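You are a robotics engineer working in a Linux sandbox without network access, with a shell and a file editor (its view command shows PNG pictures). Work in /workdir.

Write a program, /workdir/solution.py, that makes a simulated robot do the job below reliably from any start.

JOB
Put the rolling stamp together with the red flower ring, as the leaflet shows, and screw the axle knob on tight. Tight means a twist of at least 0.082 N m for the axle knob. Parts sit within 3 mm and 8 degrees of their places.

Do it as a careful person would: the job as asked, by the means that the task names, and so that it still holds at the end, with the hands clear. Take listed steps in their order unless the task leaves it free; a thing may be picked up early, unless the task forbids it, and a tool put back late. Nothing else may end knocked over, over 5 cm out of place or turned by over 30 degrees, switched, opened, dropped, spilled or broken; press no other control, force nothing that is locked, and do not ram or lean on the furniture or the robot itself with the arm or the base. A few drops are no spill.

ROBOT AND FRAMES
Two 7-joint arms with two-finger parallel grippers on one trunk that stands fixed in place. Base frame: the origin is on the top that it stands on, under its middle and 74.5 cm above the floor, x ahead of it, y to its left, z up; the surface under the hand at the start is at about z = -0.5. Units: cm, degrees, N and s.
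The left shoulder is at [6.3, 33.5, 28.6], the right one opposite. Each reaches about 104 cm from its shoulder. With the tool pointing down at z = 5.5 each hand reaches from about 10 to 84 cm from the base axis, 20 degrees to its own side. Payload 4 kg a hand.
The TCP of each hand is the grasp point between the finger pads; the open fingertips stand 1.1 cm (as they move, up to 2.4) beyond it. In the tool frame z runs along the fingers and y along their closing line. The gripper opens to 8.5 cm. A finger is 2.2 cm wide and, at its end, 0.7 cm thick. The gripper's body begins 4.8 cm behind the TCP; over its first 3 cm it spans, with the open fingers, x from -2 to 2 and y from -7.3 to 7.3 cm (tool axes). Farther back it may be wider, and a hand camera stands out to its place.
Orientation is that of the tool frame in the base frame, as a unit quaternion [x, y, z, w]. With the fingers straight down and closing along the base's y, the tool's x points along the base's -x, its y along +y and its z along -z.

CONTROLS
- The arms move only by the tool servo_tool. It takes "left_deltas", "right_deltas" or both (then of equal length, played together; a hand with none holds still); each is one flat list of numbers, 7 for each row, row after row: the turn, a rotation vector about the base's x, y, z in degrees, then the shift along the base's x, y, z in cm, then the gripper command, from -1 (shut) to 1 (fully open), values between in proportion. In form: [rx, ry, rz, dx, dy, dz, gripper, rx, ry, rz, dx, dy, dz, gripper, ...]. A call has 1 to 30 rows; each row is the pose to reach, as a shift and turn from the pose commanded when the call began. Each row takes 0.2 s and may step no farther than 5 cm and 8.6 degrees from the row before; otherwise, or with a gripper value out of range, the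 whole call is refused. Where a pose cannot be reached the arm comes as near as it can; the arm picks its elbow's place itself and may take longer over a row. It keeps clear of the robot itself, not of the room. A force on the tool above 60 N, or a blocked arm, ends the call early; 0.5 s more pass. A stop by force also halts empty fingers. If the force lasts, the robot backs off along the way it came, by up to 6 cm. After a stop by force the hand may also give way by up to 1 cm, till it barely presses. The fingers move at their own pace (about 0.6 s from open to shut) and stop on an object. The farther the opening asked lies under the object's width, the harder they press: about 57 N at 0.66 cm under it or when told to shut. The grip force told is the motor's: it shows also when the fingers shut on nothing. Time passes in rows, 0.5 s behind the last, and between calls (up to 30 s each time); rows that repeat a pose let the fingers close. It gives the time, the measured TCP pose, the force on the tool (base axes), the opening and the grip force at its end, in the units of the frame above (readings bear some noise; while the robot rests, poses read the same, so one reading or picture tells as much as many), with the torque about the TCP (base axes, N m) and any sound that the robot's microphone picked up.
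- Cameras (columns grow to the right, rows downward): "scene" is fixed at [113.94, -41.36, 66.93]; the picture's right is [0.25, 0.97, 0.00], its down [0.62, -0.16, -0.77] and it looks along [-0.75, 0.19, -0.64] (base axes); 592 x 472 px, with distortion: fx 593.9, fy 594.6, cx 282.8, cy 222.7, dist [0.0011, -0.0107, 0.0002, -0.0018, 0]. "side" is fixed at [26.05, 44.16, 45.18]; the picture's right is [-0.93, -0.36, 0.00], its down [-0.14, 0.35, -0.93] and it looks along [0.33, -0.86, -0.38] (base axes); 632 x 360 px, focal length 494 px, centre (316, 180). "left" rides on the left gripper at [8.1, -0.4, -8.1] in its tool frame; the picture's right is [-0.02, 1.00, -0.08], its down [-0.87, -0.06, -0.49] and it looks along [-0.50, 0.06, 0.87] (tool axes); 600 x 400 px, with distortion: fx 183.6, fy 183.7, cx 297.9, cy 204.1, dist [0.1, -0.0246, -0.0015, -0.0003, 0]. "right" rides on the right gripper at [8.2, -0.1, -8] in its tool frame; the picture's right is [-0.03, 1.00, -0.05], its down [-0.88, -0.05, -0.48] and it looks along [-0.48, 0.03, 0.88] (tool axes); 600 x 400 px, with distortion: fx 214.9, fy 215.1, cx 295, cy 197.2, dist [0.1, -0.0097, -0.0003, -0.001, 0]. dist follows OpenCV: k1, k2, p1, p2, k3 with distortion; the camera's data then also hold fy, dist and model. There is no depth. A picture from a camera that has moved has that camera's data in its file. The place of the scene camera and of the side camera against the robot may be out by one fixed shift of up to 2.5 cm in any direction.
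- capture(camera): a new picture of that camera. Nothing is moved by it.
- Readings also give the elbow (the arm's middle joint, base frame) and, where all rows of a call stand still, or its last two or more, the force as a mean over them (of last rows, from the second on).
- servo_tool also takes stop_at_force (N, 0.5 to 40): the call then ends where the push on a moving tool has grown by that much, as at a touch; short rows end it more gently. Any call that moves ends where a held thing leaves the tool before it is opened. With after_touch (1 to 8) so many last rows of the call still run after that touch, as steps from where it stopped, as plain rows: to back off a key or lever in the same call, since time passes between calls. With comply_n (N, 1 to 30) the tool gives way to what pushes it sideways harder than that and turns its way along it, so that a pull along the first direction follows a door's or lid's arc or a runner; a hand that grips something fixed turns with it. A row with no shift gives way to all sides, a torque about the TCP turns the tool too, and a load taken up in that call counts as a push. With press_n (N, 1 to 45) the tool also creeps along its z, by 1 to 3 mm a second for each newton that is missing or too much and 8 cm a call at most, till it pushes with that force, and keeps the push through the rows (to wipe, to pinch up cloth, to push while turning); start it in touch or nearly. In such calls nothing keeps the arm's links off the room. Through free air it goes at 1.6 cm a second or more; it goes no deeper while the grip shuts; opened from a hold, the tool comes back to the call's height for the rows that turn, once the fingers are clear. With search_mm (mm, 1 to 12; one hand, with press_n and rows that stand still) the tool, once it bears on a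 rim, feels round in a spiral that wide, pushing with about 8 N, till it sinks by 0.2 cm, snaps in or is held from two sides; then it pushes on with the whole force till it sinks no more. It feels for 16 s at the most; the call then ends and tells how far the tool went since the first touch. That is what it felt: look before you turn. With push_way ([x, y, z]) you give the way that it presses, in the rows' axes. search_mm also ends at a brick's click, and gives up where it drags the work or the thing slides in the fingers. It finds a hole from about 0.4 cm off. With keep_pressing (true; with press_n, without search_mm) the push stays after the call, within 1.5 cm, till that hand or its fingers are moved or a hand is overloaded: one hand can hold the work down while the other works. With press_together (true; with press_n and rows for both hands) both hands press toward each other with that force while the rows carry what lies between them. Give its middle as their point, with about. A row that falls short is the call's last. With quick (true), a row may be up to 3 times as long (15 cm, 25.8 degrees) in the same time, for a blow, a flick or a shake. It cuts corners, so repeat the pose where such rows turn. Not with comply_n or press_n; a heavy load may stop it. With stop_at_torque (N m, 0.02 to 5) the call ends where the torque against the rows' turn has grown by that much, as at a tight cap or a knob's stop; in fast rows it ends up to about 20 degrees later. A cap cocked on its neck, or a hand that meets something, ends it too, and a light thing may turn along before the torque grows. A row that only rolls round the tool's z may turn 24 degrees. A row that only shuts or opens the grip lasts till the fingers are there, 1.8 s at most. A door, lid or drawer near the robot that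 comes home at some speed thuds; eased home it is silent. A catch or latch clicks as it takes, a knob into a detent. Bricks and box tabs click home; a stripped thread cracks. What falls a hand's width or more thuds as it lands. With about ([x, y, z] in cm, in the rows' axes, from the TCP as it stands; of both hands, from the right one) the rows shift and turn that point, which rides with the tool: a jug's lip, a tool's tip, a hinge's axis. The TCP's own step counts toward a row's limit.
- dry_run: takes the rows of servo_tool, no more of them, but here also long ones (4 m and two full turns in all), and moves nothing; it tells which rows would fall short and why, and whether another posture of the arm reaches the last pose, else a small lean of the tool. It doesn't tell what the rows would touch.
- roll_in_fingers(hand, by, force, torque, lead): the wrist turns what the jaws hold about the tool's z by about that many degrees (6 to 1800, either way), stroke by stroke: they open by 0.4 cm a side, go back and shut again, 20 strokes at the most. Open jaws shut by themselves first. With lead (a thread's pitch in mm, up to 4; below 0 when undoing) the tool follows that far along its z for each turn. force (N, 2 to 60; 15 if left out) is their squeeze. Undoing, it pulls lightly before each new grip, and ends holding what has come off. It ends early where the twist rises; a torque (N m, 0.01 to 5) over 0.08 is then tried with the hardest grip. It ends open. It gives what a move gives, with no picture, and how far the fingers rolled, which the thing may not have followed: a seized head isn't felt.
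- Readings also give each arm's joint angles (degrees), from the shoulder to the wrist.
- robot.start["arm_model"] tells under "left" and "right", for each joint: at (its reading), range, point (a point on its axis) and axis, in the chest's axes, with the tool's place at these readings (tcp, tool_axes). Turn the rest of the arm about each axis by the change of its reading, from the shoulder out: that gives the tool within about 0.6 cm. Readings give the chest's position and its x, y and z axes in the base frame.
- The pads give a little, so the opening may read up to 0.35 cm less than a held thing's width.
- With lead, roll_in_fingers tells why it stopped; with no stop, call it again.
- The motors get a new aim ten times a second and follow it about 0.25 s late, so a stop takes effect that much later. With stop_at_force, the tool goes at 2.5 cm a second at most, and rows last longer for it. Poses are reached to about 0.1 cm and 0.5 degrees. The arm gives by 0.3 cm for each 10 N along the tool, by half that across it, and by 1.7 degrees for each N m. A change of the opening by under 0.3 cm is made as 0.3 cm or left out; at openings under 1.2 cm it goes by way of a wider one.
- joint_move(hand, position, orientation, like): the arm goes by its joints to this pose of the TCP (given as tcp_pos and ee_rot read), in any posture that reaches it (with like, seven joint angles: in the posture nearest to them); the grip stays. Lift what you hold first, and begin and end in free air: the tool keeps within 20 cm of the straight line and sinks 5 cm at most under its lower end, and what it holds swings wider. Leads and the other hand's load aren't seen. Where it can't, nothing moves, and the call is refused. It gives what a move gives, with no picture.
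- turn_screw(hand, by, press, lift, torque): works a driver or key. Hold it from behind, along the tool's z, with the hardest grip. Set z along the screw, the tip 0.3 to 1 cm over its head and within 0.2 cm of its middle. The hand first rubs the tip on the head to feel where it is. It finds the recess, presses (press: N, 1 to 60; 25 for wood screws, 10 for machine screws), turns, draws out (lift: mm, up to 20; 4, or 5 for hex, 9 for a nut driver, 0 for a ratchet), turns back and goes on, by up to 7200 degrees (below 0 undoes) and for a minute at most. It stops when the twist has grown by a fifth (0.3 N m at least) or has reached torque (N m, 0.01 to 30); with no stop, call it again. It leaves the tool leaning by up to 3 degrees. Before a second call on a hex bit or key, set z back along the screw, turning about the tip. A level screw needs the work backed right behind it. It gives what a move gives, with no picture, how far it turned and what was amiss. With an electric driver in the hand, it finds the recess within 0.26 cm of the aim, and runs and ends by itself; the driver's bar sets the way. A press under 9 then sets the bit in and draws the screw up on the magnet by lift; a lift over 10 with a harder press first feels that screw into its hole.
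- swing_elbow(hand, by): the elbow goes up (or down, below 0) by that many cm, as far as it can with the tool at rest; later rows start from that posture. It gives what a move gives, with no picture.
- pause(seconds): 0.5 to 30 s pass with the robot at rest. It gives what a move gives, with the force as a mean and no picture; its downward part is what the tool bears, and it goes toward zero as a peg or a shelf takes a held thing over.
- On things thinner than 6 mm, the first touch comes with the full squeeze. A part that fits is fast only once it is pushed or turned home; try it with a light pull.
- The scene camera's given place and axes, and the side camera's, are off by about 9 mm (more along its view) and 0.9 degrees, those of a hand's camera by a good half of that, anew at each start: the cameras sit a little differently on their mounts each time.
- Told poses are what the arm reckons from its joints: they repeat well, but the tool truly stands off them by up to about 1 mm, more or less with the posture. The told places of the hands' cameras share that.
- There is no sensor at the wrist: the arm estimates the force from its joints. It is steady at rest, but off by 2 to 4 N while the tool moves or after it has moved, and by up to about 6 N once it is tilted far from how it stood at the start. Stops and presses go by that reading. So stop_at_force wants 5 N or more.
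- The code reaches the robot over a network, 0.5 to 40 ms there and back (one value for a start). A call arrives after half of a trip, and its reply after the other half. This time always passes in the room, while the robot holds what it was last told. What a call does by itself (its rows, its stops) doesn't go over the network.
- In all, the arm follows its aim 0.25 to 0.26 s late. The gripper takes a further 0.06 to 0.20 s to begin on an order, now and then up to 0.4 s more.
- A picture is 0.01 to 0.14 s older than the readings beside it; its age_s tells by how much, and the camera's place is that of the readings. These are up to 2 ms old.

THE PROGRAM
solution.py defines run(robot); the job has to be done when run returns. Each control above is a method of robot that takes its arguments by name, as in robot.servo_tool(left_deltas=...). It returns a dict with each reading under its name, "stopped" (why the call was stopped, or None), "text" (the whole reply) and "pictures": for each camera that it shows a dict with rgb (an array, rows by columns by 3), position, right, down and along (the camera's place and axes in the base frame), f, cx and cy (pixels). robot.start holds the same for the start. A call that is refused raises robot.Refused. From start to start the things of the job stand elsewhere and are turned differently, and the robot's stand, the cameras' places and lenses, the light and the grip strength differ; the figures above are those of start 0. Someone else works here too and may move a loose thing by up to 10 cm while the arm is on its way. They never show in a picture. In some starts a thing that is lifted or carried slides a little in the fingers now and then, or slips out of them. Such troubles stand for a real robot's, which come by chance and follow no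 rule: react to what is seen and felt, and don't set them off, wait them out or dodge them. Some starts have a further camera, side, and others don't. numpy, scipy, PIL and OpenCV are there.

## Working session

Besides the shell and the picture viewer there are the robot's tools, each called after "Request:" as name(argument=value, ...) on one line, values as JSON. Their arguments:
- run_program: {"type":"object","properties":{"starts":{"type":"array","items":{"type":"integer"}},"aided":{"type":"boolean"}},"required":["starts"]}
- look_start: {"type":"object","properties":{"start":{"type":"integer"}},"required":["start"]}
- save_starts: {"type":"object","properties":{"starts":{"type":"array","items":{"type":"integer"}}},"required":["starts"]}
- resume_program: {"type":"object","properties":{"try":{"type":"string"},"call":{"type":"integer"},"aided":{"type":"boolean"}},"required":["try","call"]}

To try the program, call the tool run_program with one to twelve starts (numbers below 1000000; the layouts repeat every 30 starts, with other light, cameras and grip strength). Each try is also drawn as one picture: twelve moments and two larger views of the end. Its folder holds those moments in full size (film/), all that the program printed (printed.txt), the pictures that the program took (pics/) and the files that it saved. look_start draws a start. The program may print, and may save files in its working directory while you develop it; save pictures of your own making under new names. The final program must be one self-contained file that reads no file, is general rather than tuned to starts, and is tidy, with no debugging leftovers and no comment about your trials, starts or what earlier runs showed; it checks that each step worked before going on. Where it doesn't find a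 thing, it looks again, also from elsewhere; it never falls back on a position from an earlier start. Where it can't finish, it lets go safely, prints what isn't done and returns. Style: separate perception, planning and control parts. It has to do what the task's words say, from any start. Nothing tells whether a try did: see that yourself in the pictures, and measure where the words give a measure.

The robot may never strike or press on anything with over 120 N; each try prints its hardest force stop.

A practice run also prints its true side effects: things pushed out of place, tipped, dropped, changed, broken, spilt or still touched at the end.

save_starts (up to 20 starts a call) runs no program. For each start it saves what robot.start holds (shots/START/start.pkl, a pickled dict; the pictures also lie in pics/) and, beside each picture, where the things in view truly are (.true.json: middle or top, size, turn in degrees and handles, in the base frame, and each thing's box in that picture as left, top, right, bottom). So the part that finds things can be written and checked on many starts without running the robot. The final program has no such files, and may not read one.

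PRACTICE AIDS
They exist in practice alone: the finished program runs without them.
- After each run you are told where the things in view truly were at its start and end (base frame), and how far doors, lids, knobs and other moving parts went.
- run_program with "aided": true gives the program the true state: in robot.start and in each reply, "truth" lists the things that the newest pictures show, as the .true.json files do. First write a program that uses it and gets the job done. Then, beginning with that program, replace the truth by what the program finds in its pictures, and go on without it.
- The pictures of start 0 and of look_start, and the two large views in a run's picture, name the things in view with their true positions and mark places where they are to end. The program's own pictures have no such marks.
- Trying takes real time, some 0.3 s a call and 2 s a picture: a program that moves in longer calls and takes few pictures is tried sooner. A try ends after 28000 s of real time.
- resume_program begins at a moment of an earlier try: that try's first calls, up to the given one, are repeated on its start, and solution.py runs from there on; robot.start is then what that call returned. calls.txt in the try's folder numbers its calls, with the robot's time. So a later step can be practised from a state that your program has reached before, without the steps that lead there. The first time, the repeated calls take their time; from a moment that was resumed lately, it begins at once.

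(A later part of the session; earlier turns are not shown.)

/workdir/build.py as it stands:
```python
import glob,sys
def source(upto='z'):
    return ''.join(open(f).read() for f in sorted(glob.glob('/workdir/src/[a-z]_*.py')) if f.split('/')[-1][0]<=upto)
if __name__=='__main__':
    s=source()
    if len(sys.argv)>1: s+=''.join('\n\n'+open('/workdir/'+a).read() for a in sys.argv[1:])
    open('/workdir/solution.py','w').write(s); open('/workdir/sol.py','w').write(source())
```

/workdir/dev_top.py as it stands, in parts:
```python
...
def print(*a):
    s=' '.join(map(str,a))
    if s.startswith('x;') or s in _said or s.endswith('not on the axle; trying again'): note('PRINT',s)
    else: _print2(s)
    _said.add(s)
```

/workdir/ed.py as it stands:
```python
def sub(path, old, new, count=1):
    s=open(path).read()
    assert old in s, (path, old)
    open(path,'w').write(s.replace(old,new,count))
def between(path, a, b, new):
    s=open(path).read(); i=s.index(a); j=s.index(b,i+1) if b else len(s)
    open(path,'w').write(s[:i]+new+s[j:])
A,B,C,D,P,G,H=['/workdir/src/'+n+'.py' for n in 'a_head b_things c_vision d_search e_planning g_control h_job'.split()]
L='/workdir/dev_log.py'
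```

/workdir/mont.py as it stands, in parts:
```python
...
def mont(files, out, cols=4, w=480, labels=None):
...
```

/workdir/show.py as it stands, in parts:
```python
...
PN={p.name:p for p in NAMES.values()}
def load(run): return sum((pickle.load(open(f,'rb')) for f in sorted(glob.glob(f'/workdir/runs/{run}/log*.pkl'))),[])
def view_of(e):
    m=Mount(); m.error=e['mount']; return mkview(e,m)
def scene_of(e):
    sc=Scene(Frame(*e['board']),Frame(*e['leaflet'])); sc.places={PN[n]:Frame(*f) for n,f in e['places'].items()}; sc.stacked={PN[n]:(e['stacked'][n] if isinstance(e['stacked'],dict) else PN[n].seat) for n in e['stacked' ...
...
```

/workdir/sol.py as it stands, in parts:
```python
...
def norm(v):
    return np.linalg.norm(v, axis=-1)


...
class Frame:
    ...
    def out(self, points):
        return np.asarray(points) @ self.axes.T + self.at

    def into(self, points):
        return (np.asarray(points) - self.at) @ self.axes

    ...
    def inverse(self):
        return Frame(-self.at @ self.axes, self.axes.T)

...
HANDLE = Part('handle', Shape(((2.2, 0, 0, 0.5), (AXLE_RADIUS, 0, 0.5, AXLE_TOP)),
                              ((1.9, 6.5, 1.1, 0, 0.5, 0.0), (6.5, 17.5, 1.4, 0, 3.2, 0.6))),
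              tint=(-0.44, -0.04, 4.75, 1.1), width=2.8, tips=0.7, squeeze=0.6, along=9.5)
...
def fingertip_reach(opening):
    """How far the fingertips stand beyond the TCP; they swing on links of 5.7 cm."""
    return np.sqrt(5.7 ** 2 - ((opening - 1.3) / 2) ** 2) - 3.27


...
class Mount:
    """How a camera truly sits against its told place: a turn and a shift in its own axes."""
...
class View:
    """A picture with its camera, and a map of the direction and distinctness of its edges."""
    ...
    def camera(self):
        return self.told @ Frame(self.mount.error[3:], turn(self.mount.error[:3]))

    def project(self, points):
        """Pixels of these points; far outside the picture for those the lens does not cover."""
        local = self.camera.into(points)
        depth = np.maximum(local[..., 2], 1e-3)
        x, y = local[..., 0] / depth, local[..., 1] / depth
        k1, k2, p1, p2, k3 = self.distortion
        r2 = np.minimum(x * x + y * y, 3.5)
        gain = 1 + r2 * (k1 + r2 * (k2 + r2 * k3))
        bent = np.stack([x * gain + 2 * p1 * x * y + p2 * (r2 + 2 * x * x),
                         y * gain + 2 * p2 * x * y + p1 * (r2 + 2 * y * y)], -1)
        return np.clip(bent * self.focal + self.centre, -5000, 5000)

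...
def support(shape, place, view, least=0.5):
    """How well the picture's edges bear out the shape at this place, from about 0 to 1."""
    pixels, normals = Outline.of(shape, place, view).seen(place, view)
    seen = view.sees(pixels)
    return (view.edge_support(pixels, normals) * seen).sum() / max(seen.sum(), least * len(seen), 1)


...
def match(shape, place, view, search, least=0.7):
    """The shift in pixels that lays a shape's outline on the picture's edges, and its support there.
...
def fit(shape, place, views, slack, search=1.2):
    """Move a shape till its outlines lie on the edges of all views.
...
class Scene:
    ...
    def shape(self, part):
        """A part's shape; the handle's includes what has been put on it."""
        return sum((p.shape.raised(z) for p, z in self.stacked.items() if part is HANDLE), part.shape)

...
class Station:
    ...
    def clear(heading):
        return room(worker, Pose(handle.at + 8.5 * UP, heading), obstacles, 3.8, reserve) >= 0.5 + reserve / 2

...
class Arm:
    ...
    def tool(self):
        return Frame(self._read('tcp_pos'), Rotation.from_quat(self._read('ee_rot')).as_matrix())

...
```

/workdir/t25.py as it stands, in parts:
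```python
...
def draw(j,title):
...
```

```bash
cd /workdir && export OMP_NUM_THREADS=1 && cat > t52.py <<'E'
from show import *
run='056_start241'
L=load(run); tr=open(f'runs/{run}/trace.txt').read().split('\n'); byn={e['n']:i for i,e in enumerate(L)}
ims=[];lab=[];cnt={}
for k,l in enumerate(tr):
    if l.startswith('   measure'):
        name=[p for p in PN if l[11:].startswith(p)][0]; part=PN[name]
        cnt[name]=cnt.get(name,0)+1
        if cnt[name]>4: continue
        i=byn[int(tr[k-1].split()[0])]; E=L[i-1:i+1]; sc=scene_of(E[-1]); V=[view_of(e) for e in E]; pl=sc.places[part]; sh=sc.shape(part)
        print(E[-1]['n'],l,'from',pl.at.round(2),round(pl.yaw,1),round(pl.tilt),[ (lambda s,b:(s.round(1),b and round(b,2)))(*match(sh,pl,v,1.0,0.3)) for v in V])
        lean=0.01 if part is HANDLE else 10
        p2,b=fit(sh,pl,V,(1,1,0.3,lean,lean,3 if part is HANDLE else .01)); print('    fit',p2.at.round(2),round(p2.yaw,1),round(p2.tilt),[round(support(sh,p2,v),2) for v in V])
        if cnt[name]<=2:
            for v in V: ims.append(draw(v,sh,p2,half=110 if part is HANDLE else 50,k=2 if part is HANDLE else 4.4)); lab.append(f"{E[-1]['n']} {name}")
print(cnt)
mont(ims,'v/a.png',4,440,lab)
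E
python t52.py; grep -c . runs/056_start241/trace.txt; grep -E "measure|PRINT" runs/056_start241/trace.txt | uniq -c | head -40
```

```text
32    measure handle None from [ 48.61 -16.64   0.29] -36.0 0 [(array([0., 0.]), None), (array([0., 0.]), None)]
    fit [ 48.52 -16.76   0.31] -35.4 0 [np.float64(0.13), np.float64(0.0)]
43    measure handle None from [ 48.61 -16.55   0.87] -34.6 0 [(array([0., 0.]), None), (array([0., 0.]), None)]
    fit [ 48.72 -16.39   0.69] -35.6 0 [np.float64(0.08), np.float64(0.0)]
66    measure handle None from [ 48.68 -16.62   0.29] -31.9 0 [(array([0., 0.]), None), (array([0., 0.]), None)]
    fit [ 49.1  -16.02   0.28] -34.8 0 [np.float64(0.16), np.float64(0.0)]
89    measure handle None from [ 48.65 -16.61   0.32] -32.2 0 [(array([0., 0.]), None), (array([0., 0.]), None)]
    fit [ 49.   -16.09   0.31] -34.2 0 [np.float64(0.11), np.float64(0.0)]
267    measure spacer None from [69.4  -9.91  0.26] 0.1 8 [(array([0., 0.]), None), (array([0., 0.]), None)]
    fit [69.58 -9.83  0.23] 0.4 8 [np.float64(0.54), np.float64(0.0)]
290    measure spacer None from [69.4  -9.91  0.26] 0.1 8 [(array([0., 0.]), None), (array([0., 0.]), None)]
    fit [69.46 -9.83  0.36] -0.2 6 [np.float64(0.32), np.float64(0.0)]
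300    measure spacer None from [69.38 -9.92  0.31] -1.2 17 [(array([0., 0.]), None), (array([0., 0.]), None)]
    fit [69.31 -9.97  0.3 ] -1.4 18 [np.float64(0.3), np.float64(0.0)]
324    measure spacer None from [69.38 -9.92  0.31] -1.2 17 [(array([0., 0.]), None), (array([0., 0.]), None)]
    fit [69.76 -9.95  0.27] -2.8 27 [np.float64(0.17), np.float64(0.0)]
{'handle': 12, 'spacer': 11}
480
      4    measure handle None
      1 PRINT the handle was not found; trying again
      3    measure handle None
      1 PRINT the handle was not found; trying again
      2    measure handle None
      1    measure handle (array([ 48.64, -16.65,   0.33]), 0, array([-0.1 , -0.04, -0.27]))
      1    measure handle None
      1    measure handle (array([ 48.62, -16.63,   0.33]), 0, array([-0.11, -0.02, -0.27]))
      1    measure spacer None
      1 PRINT the spacer was not found; trying again
      2    measure spacer None
      1 PRINT the spacer was not found; trying again
      1    measure spacer None
      1    measure spacer (array([69.68, -9.79,  0.39]), 11, array([0.18, 0.01, 0.59]))
      2    measure spacer None
      1 PRINT the spacer was not found; trying again
      1    measure spacer None
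      1 PRINT the spacer was not found; trying again
      2    measure spacer None
      1 PRINT the spacer was not found; trying again
      1    measure spacer None
      1 PRINT the spacer was not found. Not done: putting on the spacer, putting on the drum, putting on the flower ring, putting on the side disc, putting on the axle knob, screwing the axle knob tight.
```

View /workdir/v/a.png

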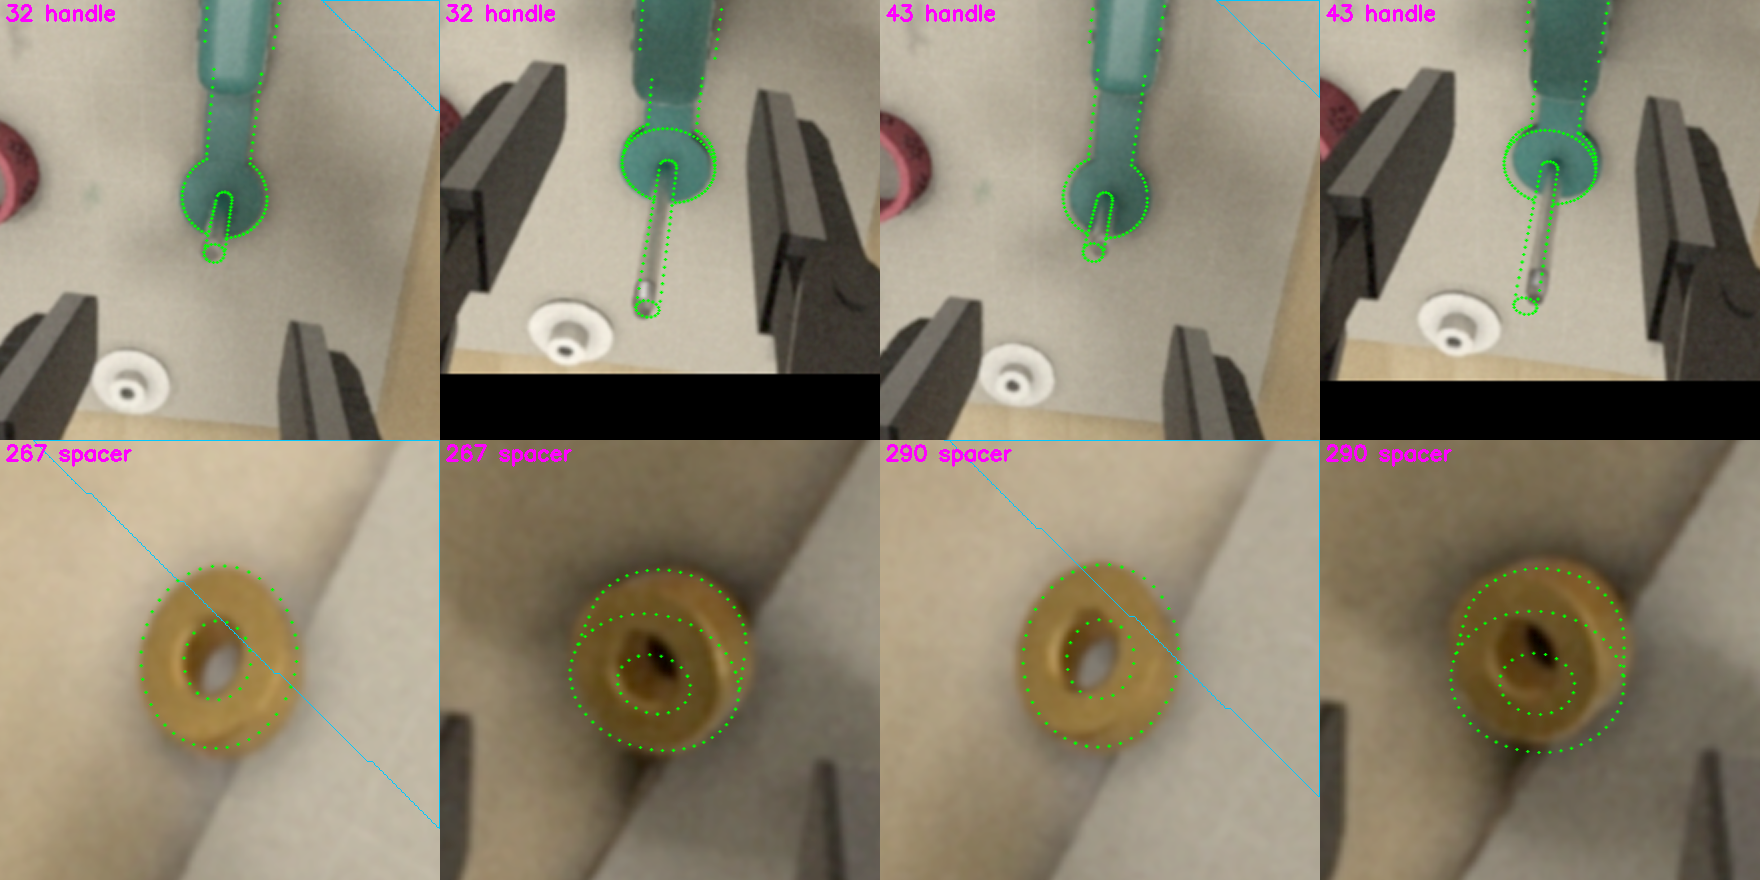

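```bash
cd /workdir && export OMP_NUM_THREADS=1 && cat > t53.py <<'E'
from show import *
L=load('056_start241'); e=[e for e in L if e['n']==30][0]; v=view_of(e)
c=v.tool.inverse()@v.camera; print('camera in tool',c.at.round(2),c.axes[:,2].round(2),'told',(v.tool.inverse()@v.told).at.round(2),'clear share',v.clear.mean())
opening=e['r']['right_gripper_width']
tip, inner = fingertip_reach(opening), opening / 2
pad = ((-1.2, 1.2), (inner - 0.05, inner + 0.85), (tip - 3.8, tip + 0.1))
link = ((-1.5, 1.5), (inner - 0.4, inner + 3.3), (tip - 6.5, tip - 3.4))
knuckle = ((-2.0, 2.0), (0.0, 7.5), (-8.0, -6.0))
for box, side in itertools.product((pad, link, knuckle), (1, -1)):
    corners = np.array(list(itertools.product(*(np.linspace(*span, 4) for span in box))))
    P=v.tool.out(corners*(1,side,1)); loc=v.camera.into(P); px=v.project(P)
    print(side,'depth',loc[:,2].min().round(2),'down',loc[:,1].min().round(2),px.min(0).round(),px.max(0).round())
# all logged starts: clear share after calibration
seen=set(); R=[]
for d in sorted(glob.glob('runs/0[3-9]*'))[::-1]:
    s=int(d.split('start')[1])
    if s in seen or not glob.glob(d+'/log00.pkl'): continue
    seen.add(s); L=pickle.load(open(d+'/log00.pkl','rb')); E=[e for e in L if e['places'] and 'survey' not in e['stack']]
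    if not E: continue
    v=view_of(E[0]); P=v.tool.out(np.array(list(itertools.product((-2,2),(-7.5,7.5),(-8,-6))))); R.append((round(v.camera.into(P)[:,2].min(),2),round(v.clear.mean(),2),d[5:],(v.tool.inverse()@v.camera).at.round(1).tolist()))
for r in sorted(R)[:12]: print(r)
print(len(R),sorted(r[1] for r in R)[:10])
E
python t53.py
```

```text
camera in tool [ 6.72  0.63 -6.37] [-0.37 -0.04  0.93] told [ 7.4   0.27 -7.55] clear share 0.2273125
1 depth 6.4 down 2.09 [334. 248.] [385. 387.]
-1 depth 6.61 down 1.46 [174. 233.] [249. 362.]
1 depth 3.69 down 3.06 [328. 304.] [583. 552.]
-1 depth 3.98 down 2.17 [-50. 274.] [224. 505.]
1 depth -0.02 down 4.14 [-5000. -5000.] [5000. 5000.]
-1 depth 0.28 down 3.23 [-2953.   495.] [ 217. 3962.]
(np.float64(-0.02), np.float64(0.23), '056_start241', [6.7, 0.6, -6.4])
(np.float64(0.16), np.float64(0.8), '052_start384', [7.0, -0.6, -6.6])
(np.float64(0.16), np.float64(0.81), '039_start135', [7.0, 0.0, -6.3])
(np.float64(0.65), np.float64(0.83), '033_start90', [7.6, 0.3, -6.8])
(np.float64(0.66), np.float64(0.84), '039_start122', [7.9, 0.0, -6.5])
(np.float64(1.02), np.float64(0.82), '036_start123', [7.5, 0.1, -6.8])
(np.float64(1.1), np.float64(0.79), '031_start83', [7.5, 0.5, -7.0])
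(np.float64(1.14), np.float64(0.84), '031_start91', [7.9, -0.6, -6.9])
(np.float64(1.14), np.float64(0.84), '040_start157', [7.9, -0.2, -7.1])
(np.float64(1.17), np.float64(0.81), '030_start75', [7.1, -0.2, -7.6])
(np.float64(1.17), np.float64(0.81), '040_start152', [7.7, 0.4, -7.4])
(np.float64(1.18), np.float64(0.84), '045_start162', [7.7, 0.1, -7.5])
98 [np.float64(0.23), np.float64(0.74), np.float64(0.78), np.float64(0.78), np.float64(0.78), np.float64(0.78), np.float64(0.78), np.float64(0.79), np.float64(0.79), np.float64(0.8)]
```

```bash
cd /workdir && export OMP_NUM_THREADS=1 && cp sol.py sol_053.py && python - <<'E'
from ed import *
sub(C,"""        local = self.camera.into(points)
        depth = np.maximum(local[..., 2], 1e-3)
""","""        local = self.camera.into(points)
        depth = np.maximum(local[..., 2], 0.1 * norm(local) + 1e-3)
""")
sub(C,"return np.clip(bent * self.focal + self.centre, -5000, 5000)","return bent * self.focal + self.centre")
E
python - <<'E'
import numpy as np
# a point straight behind the lens must not land in the picture
for l in ([0.5,0.2,-20],[3,1,-20]):
    l=np.array(l); print(l[:2]/max(l[2],0.1*np.linalg.norm(l)), l[:2]/max(l[2],0.1*np.hypot(*l[:2])+1e-3))
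E
python - <<'E'
import sys; sys.path.insert(0,'/workdir')
from ed import *
sub(C,"0.1 * norm(local) + 1e-3","0.1 * np.hypot(local[..., 0], local[..., 1]) + 1e-3")
E
python build.py dev_log.py; grep -n -A13 "def project" solution.py
cat > t54.py <<'E'
# masks: old against new projection, in all logged pictures
from show import *
import sol_053 as old
seen=set(); R=[]
for d in sorted(glob.glob('runs/0[3-9]*'))[::-1]:
    s=int(d.split('start')[1])
    if s in seen or not glob.glob(d+'/log00.pkl'): continue
    seen.add(s); L=pickle.load(open(d+'/log00.pkl','rb')); E=[e for e in L if e['places'] and 'survey' not in e['stack']][:12:3]
    for e in E:
        v=view_of(e); m=old.Mount(); m.error=e['mount']; w=old.View(e['pic'],m,v.tool,e['r'][e['h']+'_gripper_width'])
        R.append((int((v.clear!=w.clear).sum()),round(float(v.clear.mean()),2),d[5:],e['n']))
print(len(R),sorted(R)[-12:],min(r[1] for r in R))
E
python t54.py; python t52.py
```

```text
[0.24990942 0.09996377] [9.11549639 3.64619856]
[1.48159439 0.4938648 ] [9.45692755 3.15230918]
242:    def project(self, points):
243-        """Pixels of these points; far outside the picture for those the lens does not cover."""
244-        local = self.camera.into(points)
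245-        depth = np.maximum(local[..., 2], 0.1 * np.hypot(local[..., 0], local[..., 1]) + 1e-3)
246-        x, y = local[..., 0] / depth, local[..., 1] / depth
247-        k1, k2, p1, p2, k3 = self.distortion
248-        r2 = np.minimum(x * x + y * y, 3.5)
249-        gain = 1 + r2 * (k1 + r2 * (k2 + r2 * k3))
250-        bent = np.stack([x * gain + 2 * p1 * x * y + p2 * (r2 + 2 * x * x),
251-                         y * gain + 2 * p2 * x * y + p1 * (r2 + 2 * y * y)], -1)
252-        return bent * self.focal + self.centre
253-
254-    def normals(self, points, tangents):
255-        """Pixels of these edge points, and the unit normals of the edges there."""
392 [(0, 0.87, '052_start313', 44), (0, 0.87, '052_start313', 52), (0, 0.87, '052_start313', 69), (0, 0.87, '052_start414', 53), (0, 0.88, '030_start73', 41), (0, 0.88, '030_start73', 49), (0, 0.88, '031_start87', 48), (0, 0.88, '040_start147', 48), (134204, 0.81, '056_start241', 36), (136756, 0.81, '056_start241', 49), (138574, 0.8, '056_start241', 30), (139544, 0.81, '056_start241', 43)] 0.73
32    measure handle None from [ 48.61 -16.64   0.29] -36.0 0 [(array([-0.3, -0. ]), np.float64(0.63)), (array([-0.3,  0.7]), np.float64(0.6))]
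    fit [ 48.64 -16.63   0.39] -35.8 0 [np.float64(0.64), np.float64(0.6)]
43    measure handle None from [ 48.61 -16.55   0.87] -34.6 0 [(array([ 0.9, -2.2]), np.float64(0.62)), (array([ 2. , -4.7]), np.float64(0.53))]
    fit [ 48.58 -16.62   0.34] -34.7 0 [np.float64(0.62), np.float64(0.61)]
66    measure handle None from [ 48.68 -16.62   0.29] -31.9 0 [(array([0.2, 0.6]), np.float64(0.53)), (array([0.7, 1. ]), np.float64(0.55))]
    fit [ 48.62 -16.66   0.37] -31.5 0 [np.float64(0.54), np.float64(0.54)]
89    measure handle None from [ 48.65 -16.61   0.32] -32.2 0 [(array([ 1. , -0.1]), np.float64(0.52)), (array([0.9, 0.6]), np.float64(0.55))]
    fit [ 48.64 -16.68   0.41] -32.7 0 [np.float64(0.56), np.float64(0.55)]
267    measure spacer None from [69.4  -9.91  0.26] 0.1 8 [(array([-2.3, -3.1]), np.float64(0.66)), (array([-2.2, -5.8]), np.float64(0.44))]
    fit [ 6.949e+01 -9.870e+00 -2.000e-02] 0.7 10 [np.float64(0.71), np.float64(0.51)]
290    measure spacer None from [69.4  -9.91  0.26] 0.1 8 [(array([-2.6, -2.5]), np.float64(0.62)), (array([-2. , -4.9]), np.float64(0.43))]
    fit [69.39 -9.91 -0.  ] 0.4 14 [np.float64(0.71), np.float64(0.52)]
300    measure spacer None from [69.38 -9.92  0.31] -1.2 17 [(array([-0.9,  1.2]), np.float64(0.81)), (array([-0. , -3.8]), np.float64(0.6))]
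    fit [ 6.929e+01 -9.950e+00 -1.000e-02] -1.7 20 [np.float64(0.79), np.float64(0.69)]
324    measure spacer None from [69.38 -9.92  0.31] -1.2 17 [(array([-0.7,  1.1]), np.float64(0.8)), (array([-0. , -3.8]), np.float64(0.64))]
    fit [69.3  -9.95 -0.  ] -1.7 20 [np.float64(0.76), np.float64(0.66)]
{'handle': 12, 'spacer': 11}
```

Request:
run_program(starts=[241,384,135], aided=true)

```text
start 241: the program ran to its end; ended at 560 s after 297 calls; force stops 0; side effects: none; picture: runs/057_start241/film.png
truly, at the start (base frame, cm): roller handle middle [55.0, -21.0, 3.9], turned -35.0 degrees; spacer middle [69.5, -9.8, 0.7], turned 68.0 degrees; roller drum middle [88.3, -22.8, 2.1], turned 16.0 degrees; flower ring middle [56.0, -6.7, 1.9], turned -5.0 degrees; side disc middle [40.8, -5.6, 1.2], turned 160.0 degrees; axle knob middle [51.1, 0.6, 1.2], turned -49.0 degrees; rolling stamp leaflet middle [45.9, -44.2, 13.1], turned 149.0 degrees; project board middle [60.5, -20.5, 0.2], turned 148.0 degrees; dot ring middle [71.2, -35.4, 1.9], turned 148.0 degrees
truly, at the end (base frame, cm): roller handle middle [41.6, -15.2, 3.9], turned 159.0 degrees; spacer middle [48.7, -17.9, 1.6], turned 45.0 degrees; roller drum middle [48.7, -18.0, 3.6], turned 44.0 degrees; flower ring middle [48.7, -17.9, 3.8], turned 8.0 degrees; side disc middle [48.7, -17.9, 5.8], turned 144.0 degrees; axle knob middle [48.7, -17.9, 7.1], turned -39.0 degrees; rolling stamp leaflet middle [45.9, -44.2, 13.1], turned 149.0 degrees; project board middle [60.6, -20.4, 0.2], turned 148.0 degrees
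The stamp is put together and its axle knob is tight.
calls 297 pics 58 clock 560.2 real 946

start 384: the program ran to its end; ended at 664 s after 364 calls; force stops 0; side effects: none; picture: runs/057_start384/film.png
truly, at the start (base frame, cm): roller handle middle [62.0, -36.2, 3.1], turned -155.0 degrees; spacer middle [69.1, -38.5, 0.3], turned 158.0 degrees; roller drum middle [74.0, -43.4, 1.3], turned -19.0 degrees; flower ring middle [51.2, -15.9, 1.1], turned 11.0 degrees; side disc middle [40.6, -37.4, 0.4], turned 42.0 degrees; axle knob middle [36.5, -8.2, 0.4], turned 119.0 degrees; rolling stamp leaflet middle [28.4, -52.4, 12.3], turned 129.0 degrees; dot ring middle [55.5, -48.5, 1.1], turned 132.0 degrees; project board middle [49.4, -31.2, -0.6], turned 132.0 degrees
truly, at the end (base frame, cm): roller handle middle [52.6, -26.7, 3.1], turned 165.0 degrees; spacer middle [59.9, -28.6, 0.8], turned -149.0 degrees; roller drum middle [60.0, -28.7, 2.8], turned 27.0 degrees; flower ring middle [60.1, -28.7, 3.0], turned 28.0 degrees; side disc middle [60.0, -28.7, 5.0], turned 85.0 degrees; axle knob middle [59.9, -28.6, 6.3], turned 122.0 degrees; rolling stamp leaflet middle [28.4, -52.4, 12.3], turned 129.0 degrees; dot ring middle [55.5, -48.5, 1.1], turned 132.0 degrees
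the right hand did not arrive (stopped in row 4 (right hand): the held thing left the tool; the commanded pose is now the measured one); trying again
the right hand did not arrive (stopped in row 5 (right hand): the held thing left the tool; the commanded pose is now the measured one); trying again
the right hand did not arrive (stopped in row 8 (right hand): the held thing left the tool; the commanded pose is now the measured one); trying again
the handle has been moved; trying again
the drum has slid in the fingers; trying again
The stamp is put together and its axle knob is tight.
calls 364 pics 71 clock 663.7 real 1011

start 135: the program ran to its end; ended at 153 s after 66 calls; force stops 0; side effects: none; picture: runs/057_start135/film.png
truly, at the start (base frame, cm): roller handle middle [64.0, 12.8, 4.0], turned 17.0 degrees; spacer middle [84.8, 15.1, 1.2], turned -123.0 degrees; roller drum middle [50.4, 29.7, 2.2], turned -48.0 degrees; flower ring middle [61.1, 22.5, 2.0], turned 142.0 degrees; side disc middle [45.9, 11.0, 1.3], turned 125.0 degrees; axle knob middle [53.7, 4.7, 1.3], turned -167.0 degrees; rolling stamp leaflet middle [60.4, -10.5, 13.2], turned -179.0 degrees; project board middle [62.4, 16.6, 0.3], turned 178.0 degrees
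truly, at the end (base frame, cm): roller handle middle [59.5, 16.9, 4.0], turned 20.0 degrees; spacer middle [84.8, 15.1, 1.2], turned -123.0 degrees; roller drum middle [50.4, 29.7, 2.2], turned -48.0 degrees; flower ring middle [61.1, 22.5, 2.0], turned 142.0 degrees; side disc middle [45.9, 11.0, 1.3], turned 125.0 degrees; axle knob middle [53.7, 4.7, 1.3], turned -167.0 degrees; rolling stamp leaflet middle [60.4, -10.5, 13.2], turned -179.0 degrees
the handle is out of reach; trying again
the left hand did not arrive (None); trying again
the left hand did not arrive (None); trying again
the left hand did not arrive (None); trying again
the left hand did not arrive (None); trying again
the left hand did not arrive (None); trying again
the left hand did not arrive (None); trying again
the left hand did not arrive (None). Not done: putting on the spacer, putting on the drum, putting on the flower ring, putting on the side disc, putting on the axle knob, screwing the axle knob tight.
calls 66 pics 18 clock 152.8 real 173
```

```bash
cd /workdir && cut -c1-170 runs/057_start135/trace.txt; cat runs/039_start135/printed.txt; cat src/g_control.py
```

```text
1 l t 3.5 ['find_table', 'draw_in'] [44.51, 42.32, 34.06] F [0.8, -0.5, -1.4] T -0.23 el 69.5 w 8.51 0.0  
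2 l t 4.4 ['find_table', 'draw_in'] [44.51, 42.32, 34.01] F [0.4, -0.5, -1.2] T -0.24 el 69.5 w 8.51 0.0  
3 r t 5.3 ['find_table', 'draw_in'] [37.6, -2.0, 34.04] F [0.3, 0.4, -1.3] T -0.07 el 68.62 w 8.51 0.1  
4 r t 6.2 ['find_table', 'draw_in'] [37.58, -2.01, 34.01] F [0.1, 0.4, -1.1] T -0.08 el 68.62 w 8.51 0.0  
5 l t 14.8 ['find_table', 'reset_posture'] [54.6, 44.74, 33.96] F [-1.8, -0.1, 1.0] T -0.32 el 70.21 w 8.51 0.2  
6 l t 15.7 ['find_table', 'reset_posture'] [54.6, 44.73, 33.96] F [-2.0, 0.0, 1.0] T -0.34 el 70.21 w 8.51 0.1  
7 pic ['_run_module_as_main', '_run_code', 'find_table']
8 r t 23.2 ['find_table', 'reset_posture'] [41.61, 2.06, 34.02] F [-0.4, 0.4, -2.4] T -0.06 el 70.19 w 8.51 0.0  
9 r t 24.1 ['find_table', 'reset_posture'] [41.61, 2.07, 34.02] F [-0.4, 0.4, -2.2] T -0.07 el 70.19 w 8.51 0.0  
10 pic ['_run_module_as_main', '_run_code', 'find_table']
11 r t 40.8 ['_run_code', 'find_table'] [30.21, -9.2, 33.99] F [0.0, 1.4, 0.2] T -0.06 el 70.6 w 8.51 0.0  
12 l t 44.1 ['look_from', 'travel'] [39.0, 23.2, 14.34] F [0.2, 0.4, 1.3] T -0.03 el 68.87 w 8.51 0.0  
13 pic ['_run_code', 'survey', 'look_round', 'look_from']
14 l t 47.9 ['look_from', 'travel'] [42.29, 16.58, 16.1] F [-1.1, 0.9, -0.2] T 0.07 el 65.3 w 8.51 0.0  
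15 pic ['_run_code', 'survey', 'look_round', 'look_from']
16 l t 50.0 ['look_from', 'travel'] [54.36, 14.09, 15.97] F [-2.0, 0.8, -0.9] T 0.08 el 60.52 w 8.51 0.1  
17 pic ['_run_code', 'survey', 'look_round', 'look_from']
18 l t 53.5 ['look_from', 'travel'] [46.34, 18.95, 12.9] F [0.2, 0.1, -0.5] T -0.37 el 68.21 w 8.51 0.0  
19 pic ['_run_code', 'survey', 'look_round', 'look_from']
20 l t 56.3 ['look_from', 'travel'] [69.57, 15.75, 16.02] F [-0.4, -0.1, -1.2] T -0.04 el 52.08 w 8.51 0.0  
21 pic ['_run_code', 'survey', 'look_round', 'look_from']
22 l t 59.5 ['look_from', 'travel'] [71.52, 17.23, 16.03] F [-1.4, -0.7, 0.9] T -0.15 el 49.99 w 8.51 0.2  
23 pic ['_run_code', 'survey', 'look_round', 'look_from']
24 l t 61.6 ['look_from', 'travel'] [81.57, 21.03, 14.33] F [0.1, -0.7, 0.6] T -0.25 el 44.91 w 8.51 0.1  
25 pic ['_run_code', 'survey', 'look_round', 'look_from']
26 l t 65.2 ['look_from', 'travel'] [79.24, 10.85, 14.31] F [-0.7, 0.7, -0.3] T -0.21 el 44.7 w 8.51 0.0  
27 pic ['_run_code', 'survey', 'look_round', 'look_from']
28 l t 97.5 ['look_from', 'travel'] [57.8, 11.14, 16.21] F [0.3, -0.4, -0.4] T -0.06 el 60.2 w 4.46 0.0  
29 pic ['station', 'take', 'locate', 'look_from']
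30 l t 99.3 ['look_from', 'travel'] [65.72, 13.43, 11.09] F [-1.1, 0.1, -0.1] T -0.03 el 53.71 w 4.46 0.0  
31 pic ['station', 'take', 'locate', 'look_from']
   measure handle None
32 l t 104.3 ['look_from', 'travel'] [57.21, 14.75, 16.61] F [-0.8, 0.0, 0.4] T 0.03 el 60.81 w 4.46 0.1  
33 pic ['locate', 'find_again', 'look_round', 'look_from']
34 l t 108.0 ['look_from', 'travel'] [46.13, 15.4, 12.5] F [0.5, -0.2, -0.1] T -0.25 el 67.8 w 4.46 0.1  
35 pic ['locate', 'find_again', 'look_round', 'look_from']
36 l t 111.5 ['look_from', 'travel'] [54.11, 7.67, 16.58] F [-1.4, 0.8, -0.5] T -0.07 el 57.91 w 4.46 0.0  
37 pic ['locate', 'find_again', 'look_round', 'look_from']
38 l t 117.3 ['look_from', 'travel'] [52.69, 18.3, 16.59] F [0.0, -0.1, 1.1] T -0.13 el 64.21 w 4.46 0.0  
39 pic ['choose_grip', 'find_again', 'look_round', 'look_from']
40 l t 121.2 ['look_from', 'travel'] [43.02, 21.2, 12.44] F [-0.5, -0.3, -0.4] T -0.31 el 68.4 w 4.46 0.0  
41 pic ['choose_grip', 'find_again', 'look_round', 'look_from']
42 l t 124.8 ['look_from', 'travel'] [49.83, 11.13, 16.63] F [-0.7, -0.1, 1.7] T 0.0 el 63.1 w 4.46 0.0  
43 pic ['choose_grip', 'find_again', 'look_round', 'look_from']
44 l t 126.9 ['release', 'set_jaws'] [49.82, 11.13, 16.63] F [-0.6, 0.0, 1.6] T 0.0 el 63.1 w 5.64 0.0  
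PRINT the handle is out of reach; trying again
45 l t 131.4 ['look_from', 'travel'] [52.28, 17.22, 16.55] F [-0.4, 0.0, -0.3] T -0.04 el 32.51 w 5.64 0.2  
46 l t 132.5 ['release', 'set_jaws'] [52.21, 17.19, 16.57] F [-0.3, -0.4, 0.2] T 0.0 el 32.51 w 6.73 0.1  
PRINT the left hand did not arrive (None); trying again
47 l t 133.3 ['travel', 'lift_elbow'] [52.21, 17.18, 16.57] F [-0.4, -0.3, 0.5] T 0.01 el 32.51 w 6.73 0.3  
48 l t 134.1 ['look_from', 'travel'] [52.07, 17.2, 16.54] F [-0.6, 0.0, 0.6] T -0.01 el 32.51 w 6.73 0.0  
49 l t 135.2 ['release', 'set_jaws'] [52.12, 17.22, 16.54] F [-0.4, -0.2, 0.1] T -0.07 el 32.5 w 7.85 0.5  
PRINT the left hand did not arrive (None); trying again
50 l t 136.1 ['travel', 'lift_elbow'] [52.12, 17.22, 16.54] F [-0.5, -0.3, 0.2] T -0.05 el 32.5 w 7.79 0.1  
51 l t 136.8 ['look_from', 'travel'] [52.04, 17.31, 16.53] F [0.2, 0.4, 0.8] T -0.1 el 32.48 w 7.79 0.1  
52 l t 137.9 ['release', 'set_jaws'] [51.96, 17.24, 16.55] F [0.6, 0.1, 0.5] T 0.0 el 32.6 w 8.51 0.1  
PRINT the left hand did not arrive (None); trying again
53 l t 138.8 ['travel', 'lift_elbow'] [51.96, 17.25, 16.55] F [0.5, 0.1, 0.5] T -0.02 el 32.6 w 8.51 0.1  
54 l t 139.5 ['look_from', 'travel'] [51.96, 17.25, 16.55] F [0.8, 0.2, 0.6] T 0.0 el 32.6 w 8.51 0.1  
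55 l t 140.6 ['release', 'set_jaws'] [51.97, 17.24, 16.55] F [0.1, -0.6, -0.3] T 0.05 el 32.61 w 8.51 0.1  
PRINT the left hand did not arrive (None); trying again
56 l t 141.5 ['travel', 'lift_elbow'] [51.97, 17.24, 16.55] F [0.1, -0.7, -0.4] T 0.04 el 32.61 w 8.51 0.1  
57 l t 142.2 ['look_from', 'travel'] [51.97, 17.24, 16.54] F [0.2, -0.7, -0.6] T 0.06 el 32.61 w 8.51 0.1  
58 l t 143.3 ['release', 'set_jaws'] [51.98, 17.24, 16.55] F [-0.8, -0.6, 0.0] T -0.02 el 33.1 w 8.51 0.2  
PRINT the left hand did not arrive (None); trying again
59 l t 144.2 ['travel', 'lift_elbow'] [51.97, 17.24, 16.54] F [-1.1, -0.6, 0.0] T -0.05 el 33.1 w 8.51 0.1  
60 l t 144.9 ['look_from', 'travel'] [51.87, 17.25, 16.59] F [0.3, -1.0, -0.9] T -0.07 el 32.8 w 8.51 0.0  
61 l t 146.0 ['release', 'set_jaws'] [51.88, 17.21, 16.6] F [0.3, -1.3, -0.8] T -0.08 el 32.81 w 8.51 0.1  
PRINT the left hand did not arrive (None); trying again
62 l t 146.9 ['travel', 'lift_elbow'] [51.87, 17.21, 16.59] F [0.6, -1.1, -0.8] T -0.06 el 32.81 w 8.51 0.0  
63 l t 147.6 ['look_from', 'travel'] [51.81, 17.19, 16.59] F [0.2, -1.4, -1.2] T -0.11 el 32.81 w 8.51 0.0  
64 l t 148.7 ['release', 'set_jaws'] [51.82, 17.2, 16.59] F [-0.4, -0.7, -1.5] T -0.06 el 32.41 w 8.51 0.1  
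PRINT the left hand did not arrive (None). Not done: putting on the spacer, putting on the drum, putting on the flower ring, putting on the side disc, putting on the axle
65 l t 149.5 ['travel', 'lift_elbow'] [51.82, 17.21, 16.59] F [0.1, -0.9, -1.9] T -0.06 el 32.41 w 8.51 0.1  
66 l t 152.8 ['_run_code', 'travel'] [38.94, 41.03, 33.95] F [-1.0, -0.9, -0.4] T -0.08 el 58.11 w 8.51 0.1  
the handle has been moved; trying again
The stamp is put together and its axle knob is tight.
calls 282 pics 53 clock 524.8 real 1126


# ======================================================================================
# Control: one arm
# ======================================================================================

FIRM_GRIP = 5.0


class Arm:
    """Moves one hand and keeps its latest readings."""

    def __init__(self, robot, side):
        self.robot, self.side, self.reading = robot, side, robot.start
        joints = robot.start['arm_model'][side]['point']
        self.limb = Limb(vec(*joints[0][:2], joints[1][2]) + robot.start['chest position'], self.tool.at)
        self.mount = Mount()
        self.aim = self.tool                # what the arm was last told
        self.pose = Pose(self.tool.at, self.tool.yaw)
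        self.opening = WIDE_OPEN

    def _read(self, name):
        return np.array(self.reading[f'{self.side}_{name}'], float)

    def _call(self, control, **arguments):
        try:
            self.reading = getattr(self.robot, control)(**arguments)
        except self.robot.Refused as refusal:
            raise Trouble(f'the {self.side} arm refused a move ({refusal})') from refusal

    @property
    def tool(self):
        return Frame(self._read('tcp_pos'), Rotation.from_quat(self._read('ee_rot')).as_matrix())

    @property
    def width(self):
        return float(self._read('gripper_width'))

    @property
    def holds(self):
        return self._read('gripper_force') > 1.2

    @property
    def twist(self):
        """The torque on the tool about the upright, with the arm's own error in it."""
        return self._read('torque')[2]

    def follow(self, poses, settle=1, **stops):
        """Run through the poses; tells whether the arm got to the last."""
        poses = list(poses) + [poses[-1]] * settle
        for first in range(0, len(poses), 30):
            chunk = poses[first:first + 30]
            self._call('servo_tool', **{f'{self.side}_deltas': self._rows(chunk)}, **stops)
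            if not self._arrived(chunk):
                return False
        return True

    def _rows(self, poses):
        """The rows for these poses; a hand that was stopped askew comes to the first in several."""
        moves = [np.r_[turn_vector(pose.frame.axes @ self.aim.axes.T), pose.at - self.aim.at] for pose in poses]
        lead_in = np.linspace(0, moves[0], int(norm(moves[0][:3]) / 8.55) + 2)[1:-1]
        jaws = np.clip(self.opening / WIDE_OPEN * 2 - 1, -1, 1)
        return [float(value) for move in (*lead_in, *moves) for value in (*move, jaws)]

    def _arrived(self, poses):
        """Note where a move through these poses has ended; tells whether that is at the last."""
        self.pose, self.aim = poses[-1], poses[-1].frame
        if self.reading['stopped'] or self._miss(self.pose) > 1.0:
            near, self.aim = min(poses, key=self._miss), self.tool
            self.pose = replace(near, at=self.aim.at, heading=near.heading + wrap(self.aim.yaw - near.frame.yaw))
            return False
        return True

    def _miss(self, pose):
        return norm(pose.at - self.tool.at) + norm(turn_vector(pose.frame.axes @ self.tool.axes.T)) / 5

    def go(self, pose, step=3.0, settle=1, **stops):
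        return self.follow(straight(self.pose, pose, step), settle, **stops)

    def rise(self, height):
        """Go up to this height, straight up for the first bit."""
        if self.pose.at[2] < height - 0.5:
            self.go(self.pose.shifted(min(1.5, height - self.pose.at[2]) * UP), step=0.75, settle=0)
            self.go(self.limb.within_reach(self.pose.at_height(height)))

    def set_jaws(self, opening):
        self.opening = opening
        self.follow([self.pose], settle=2)

    def close_on(self, part):
        """Close the jaws on a part; on a soft one step by step, till they press firmly."""
        for squeeze in part.squeeze + np.arange(0, part.give + 0.1, 0.45):
            self.set_jaws(part.width - squeeze)
            if self._read('gripper_force') > FIRM_GRIP:
                break
        if not self.holds or self.width > part.width + 0.3:
            raise Trouble(f'the fingers did not get hold of the {part.name}')

    def lift_elbow(self):
        """Bring the elbow up again, where the plans expect it, if it has sunk sideways."""
        sunk = self.limb.joints(self.tool)[1][2] - self._read('elbow')[2]
        if sunk > 4.0:
            with contextlib.suppress(Trouble):
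                self._call('swing_elbow', hand=self.side, by=float(sunk - 1.0))

    def unwind(self):
        """Undo, high in the air, the half turn that the shoulder takes if the upper arm passes the upright."""
        if abs(self._read('joint angles')[0] - self._usual_joints(self.pose)[0]) > 90:
            self.rise(HIGH)
            self.go(self.limb.raised(self.limb.azimuth(self.pose.at), REST_DISTANCE))
            self.lift_elbow()
            with contextlib.suppress(Trouble):
                self.reset_posture(self.pose)

    def _usual_joints(self, pose):
        azimuth = self.limb.azimuth(self.limb.joints(pose.frame)[0])
        return [float(-azimuth if self.side == 'left' else azimuth), 15, 0, 80, 0, 70, 0]

    def reset_posture(self, pose):
        """Go to a pose by the joints, ending with the elbow up and the wrist untwisted."""
        self._call('joint_move', hand=self.side, position=pose.at.tolist(), like=self._usual_joints(pose),
                   orientation=Rotation.from_matrix(pose.frame.axes).as_quat().tolist())
        self._arrived([pose])
        self.follow([self.pose])

    def look(self):
        picture = self.robot.capture(camera=self.side)['pictures'][self.side]
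        return View(picture, self.mount, self.tool, self.width)
```

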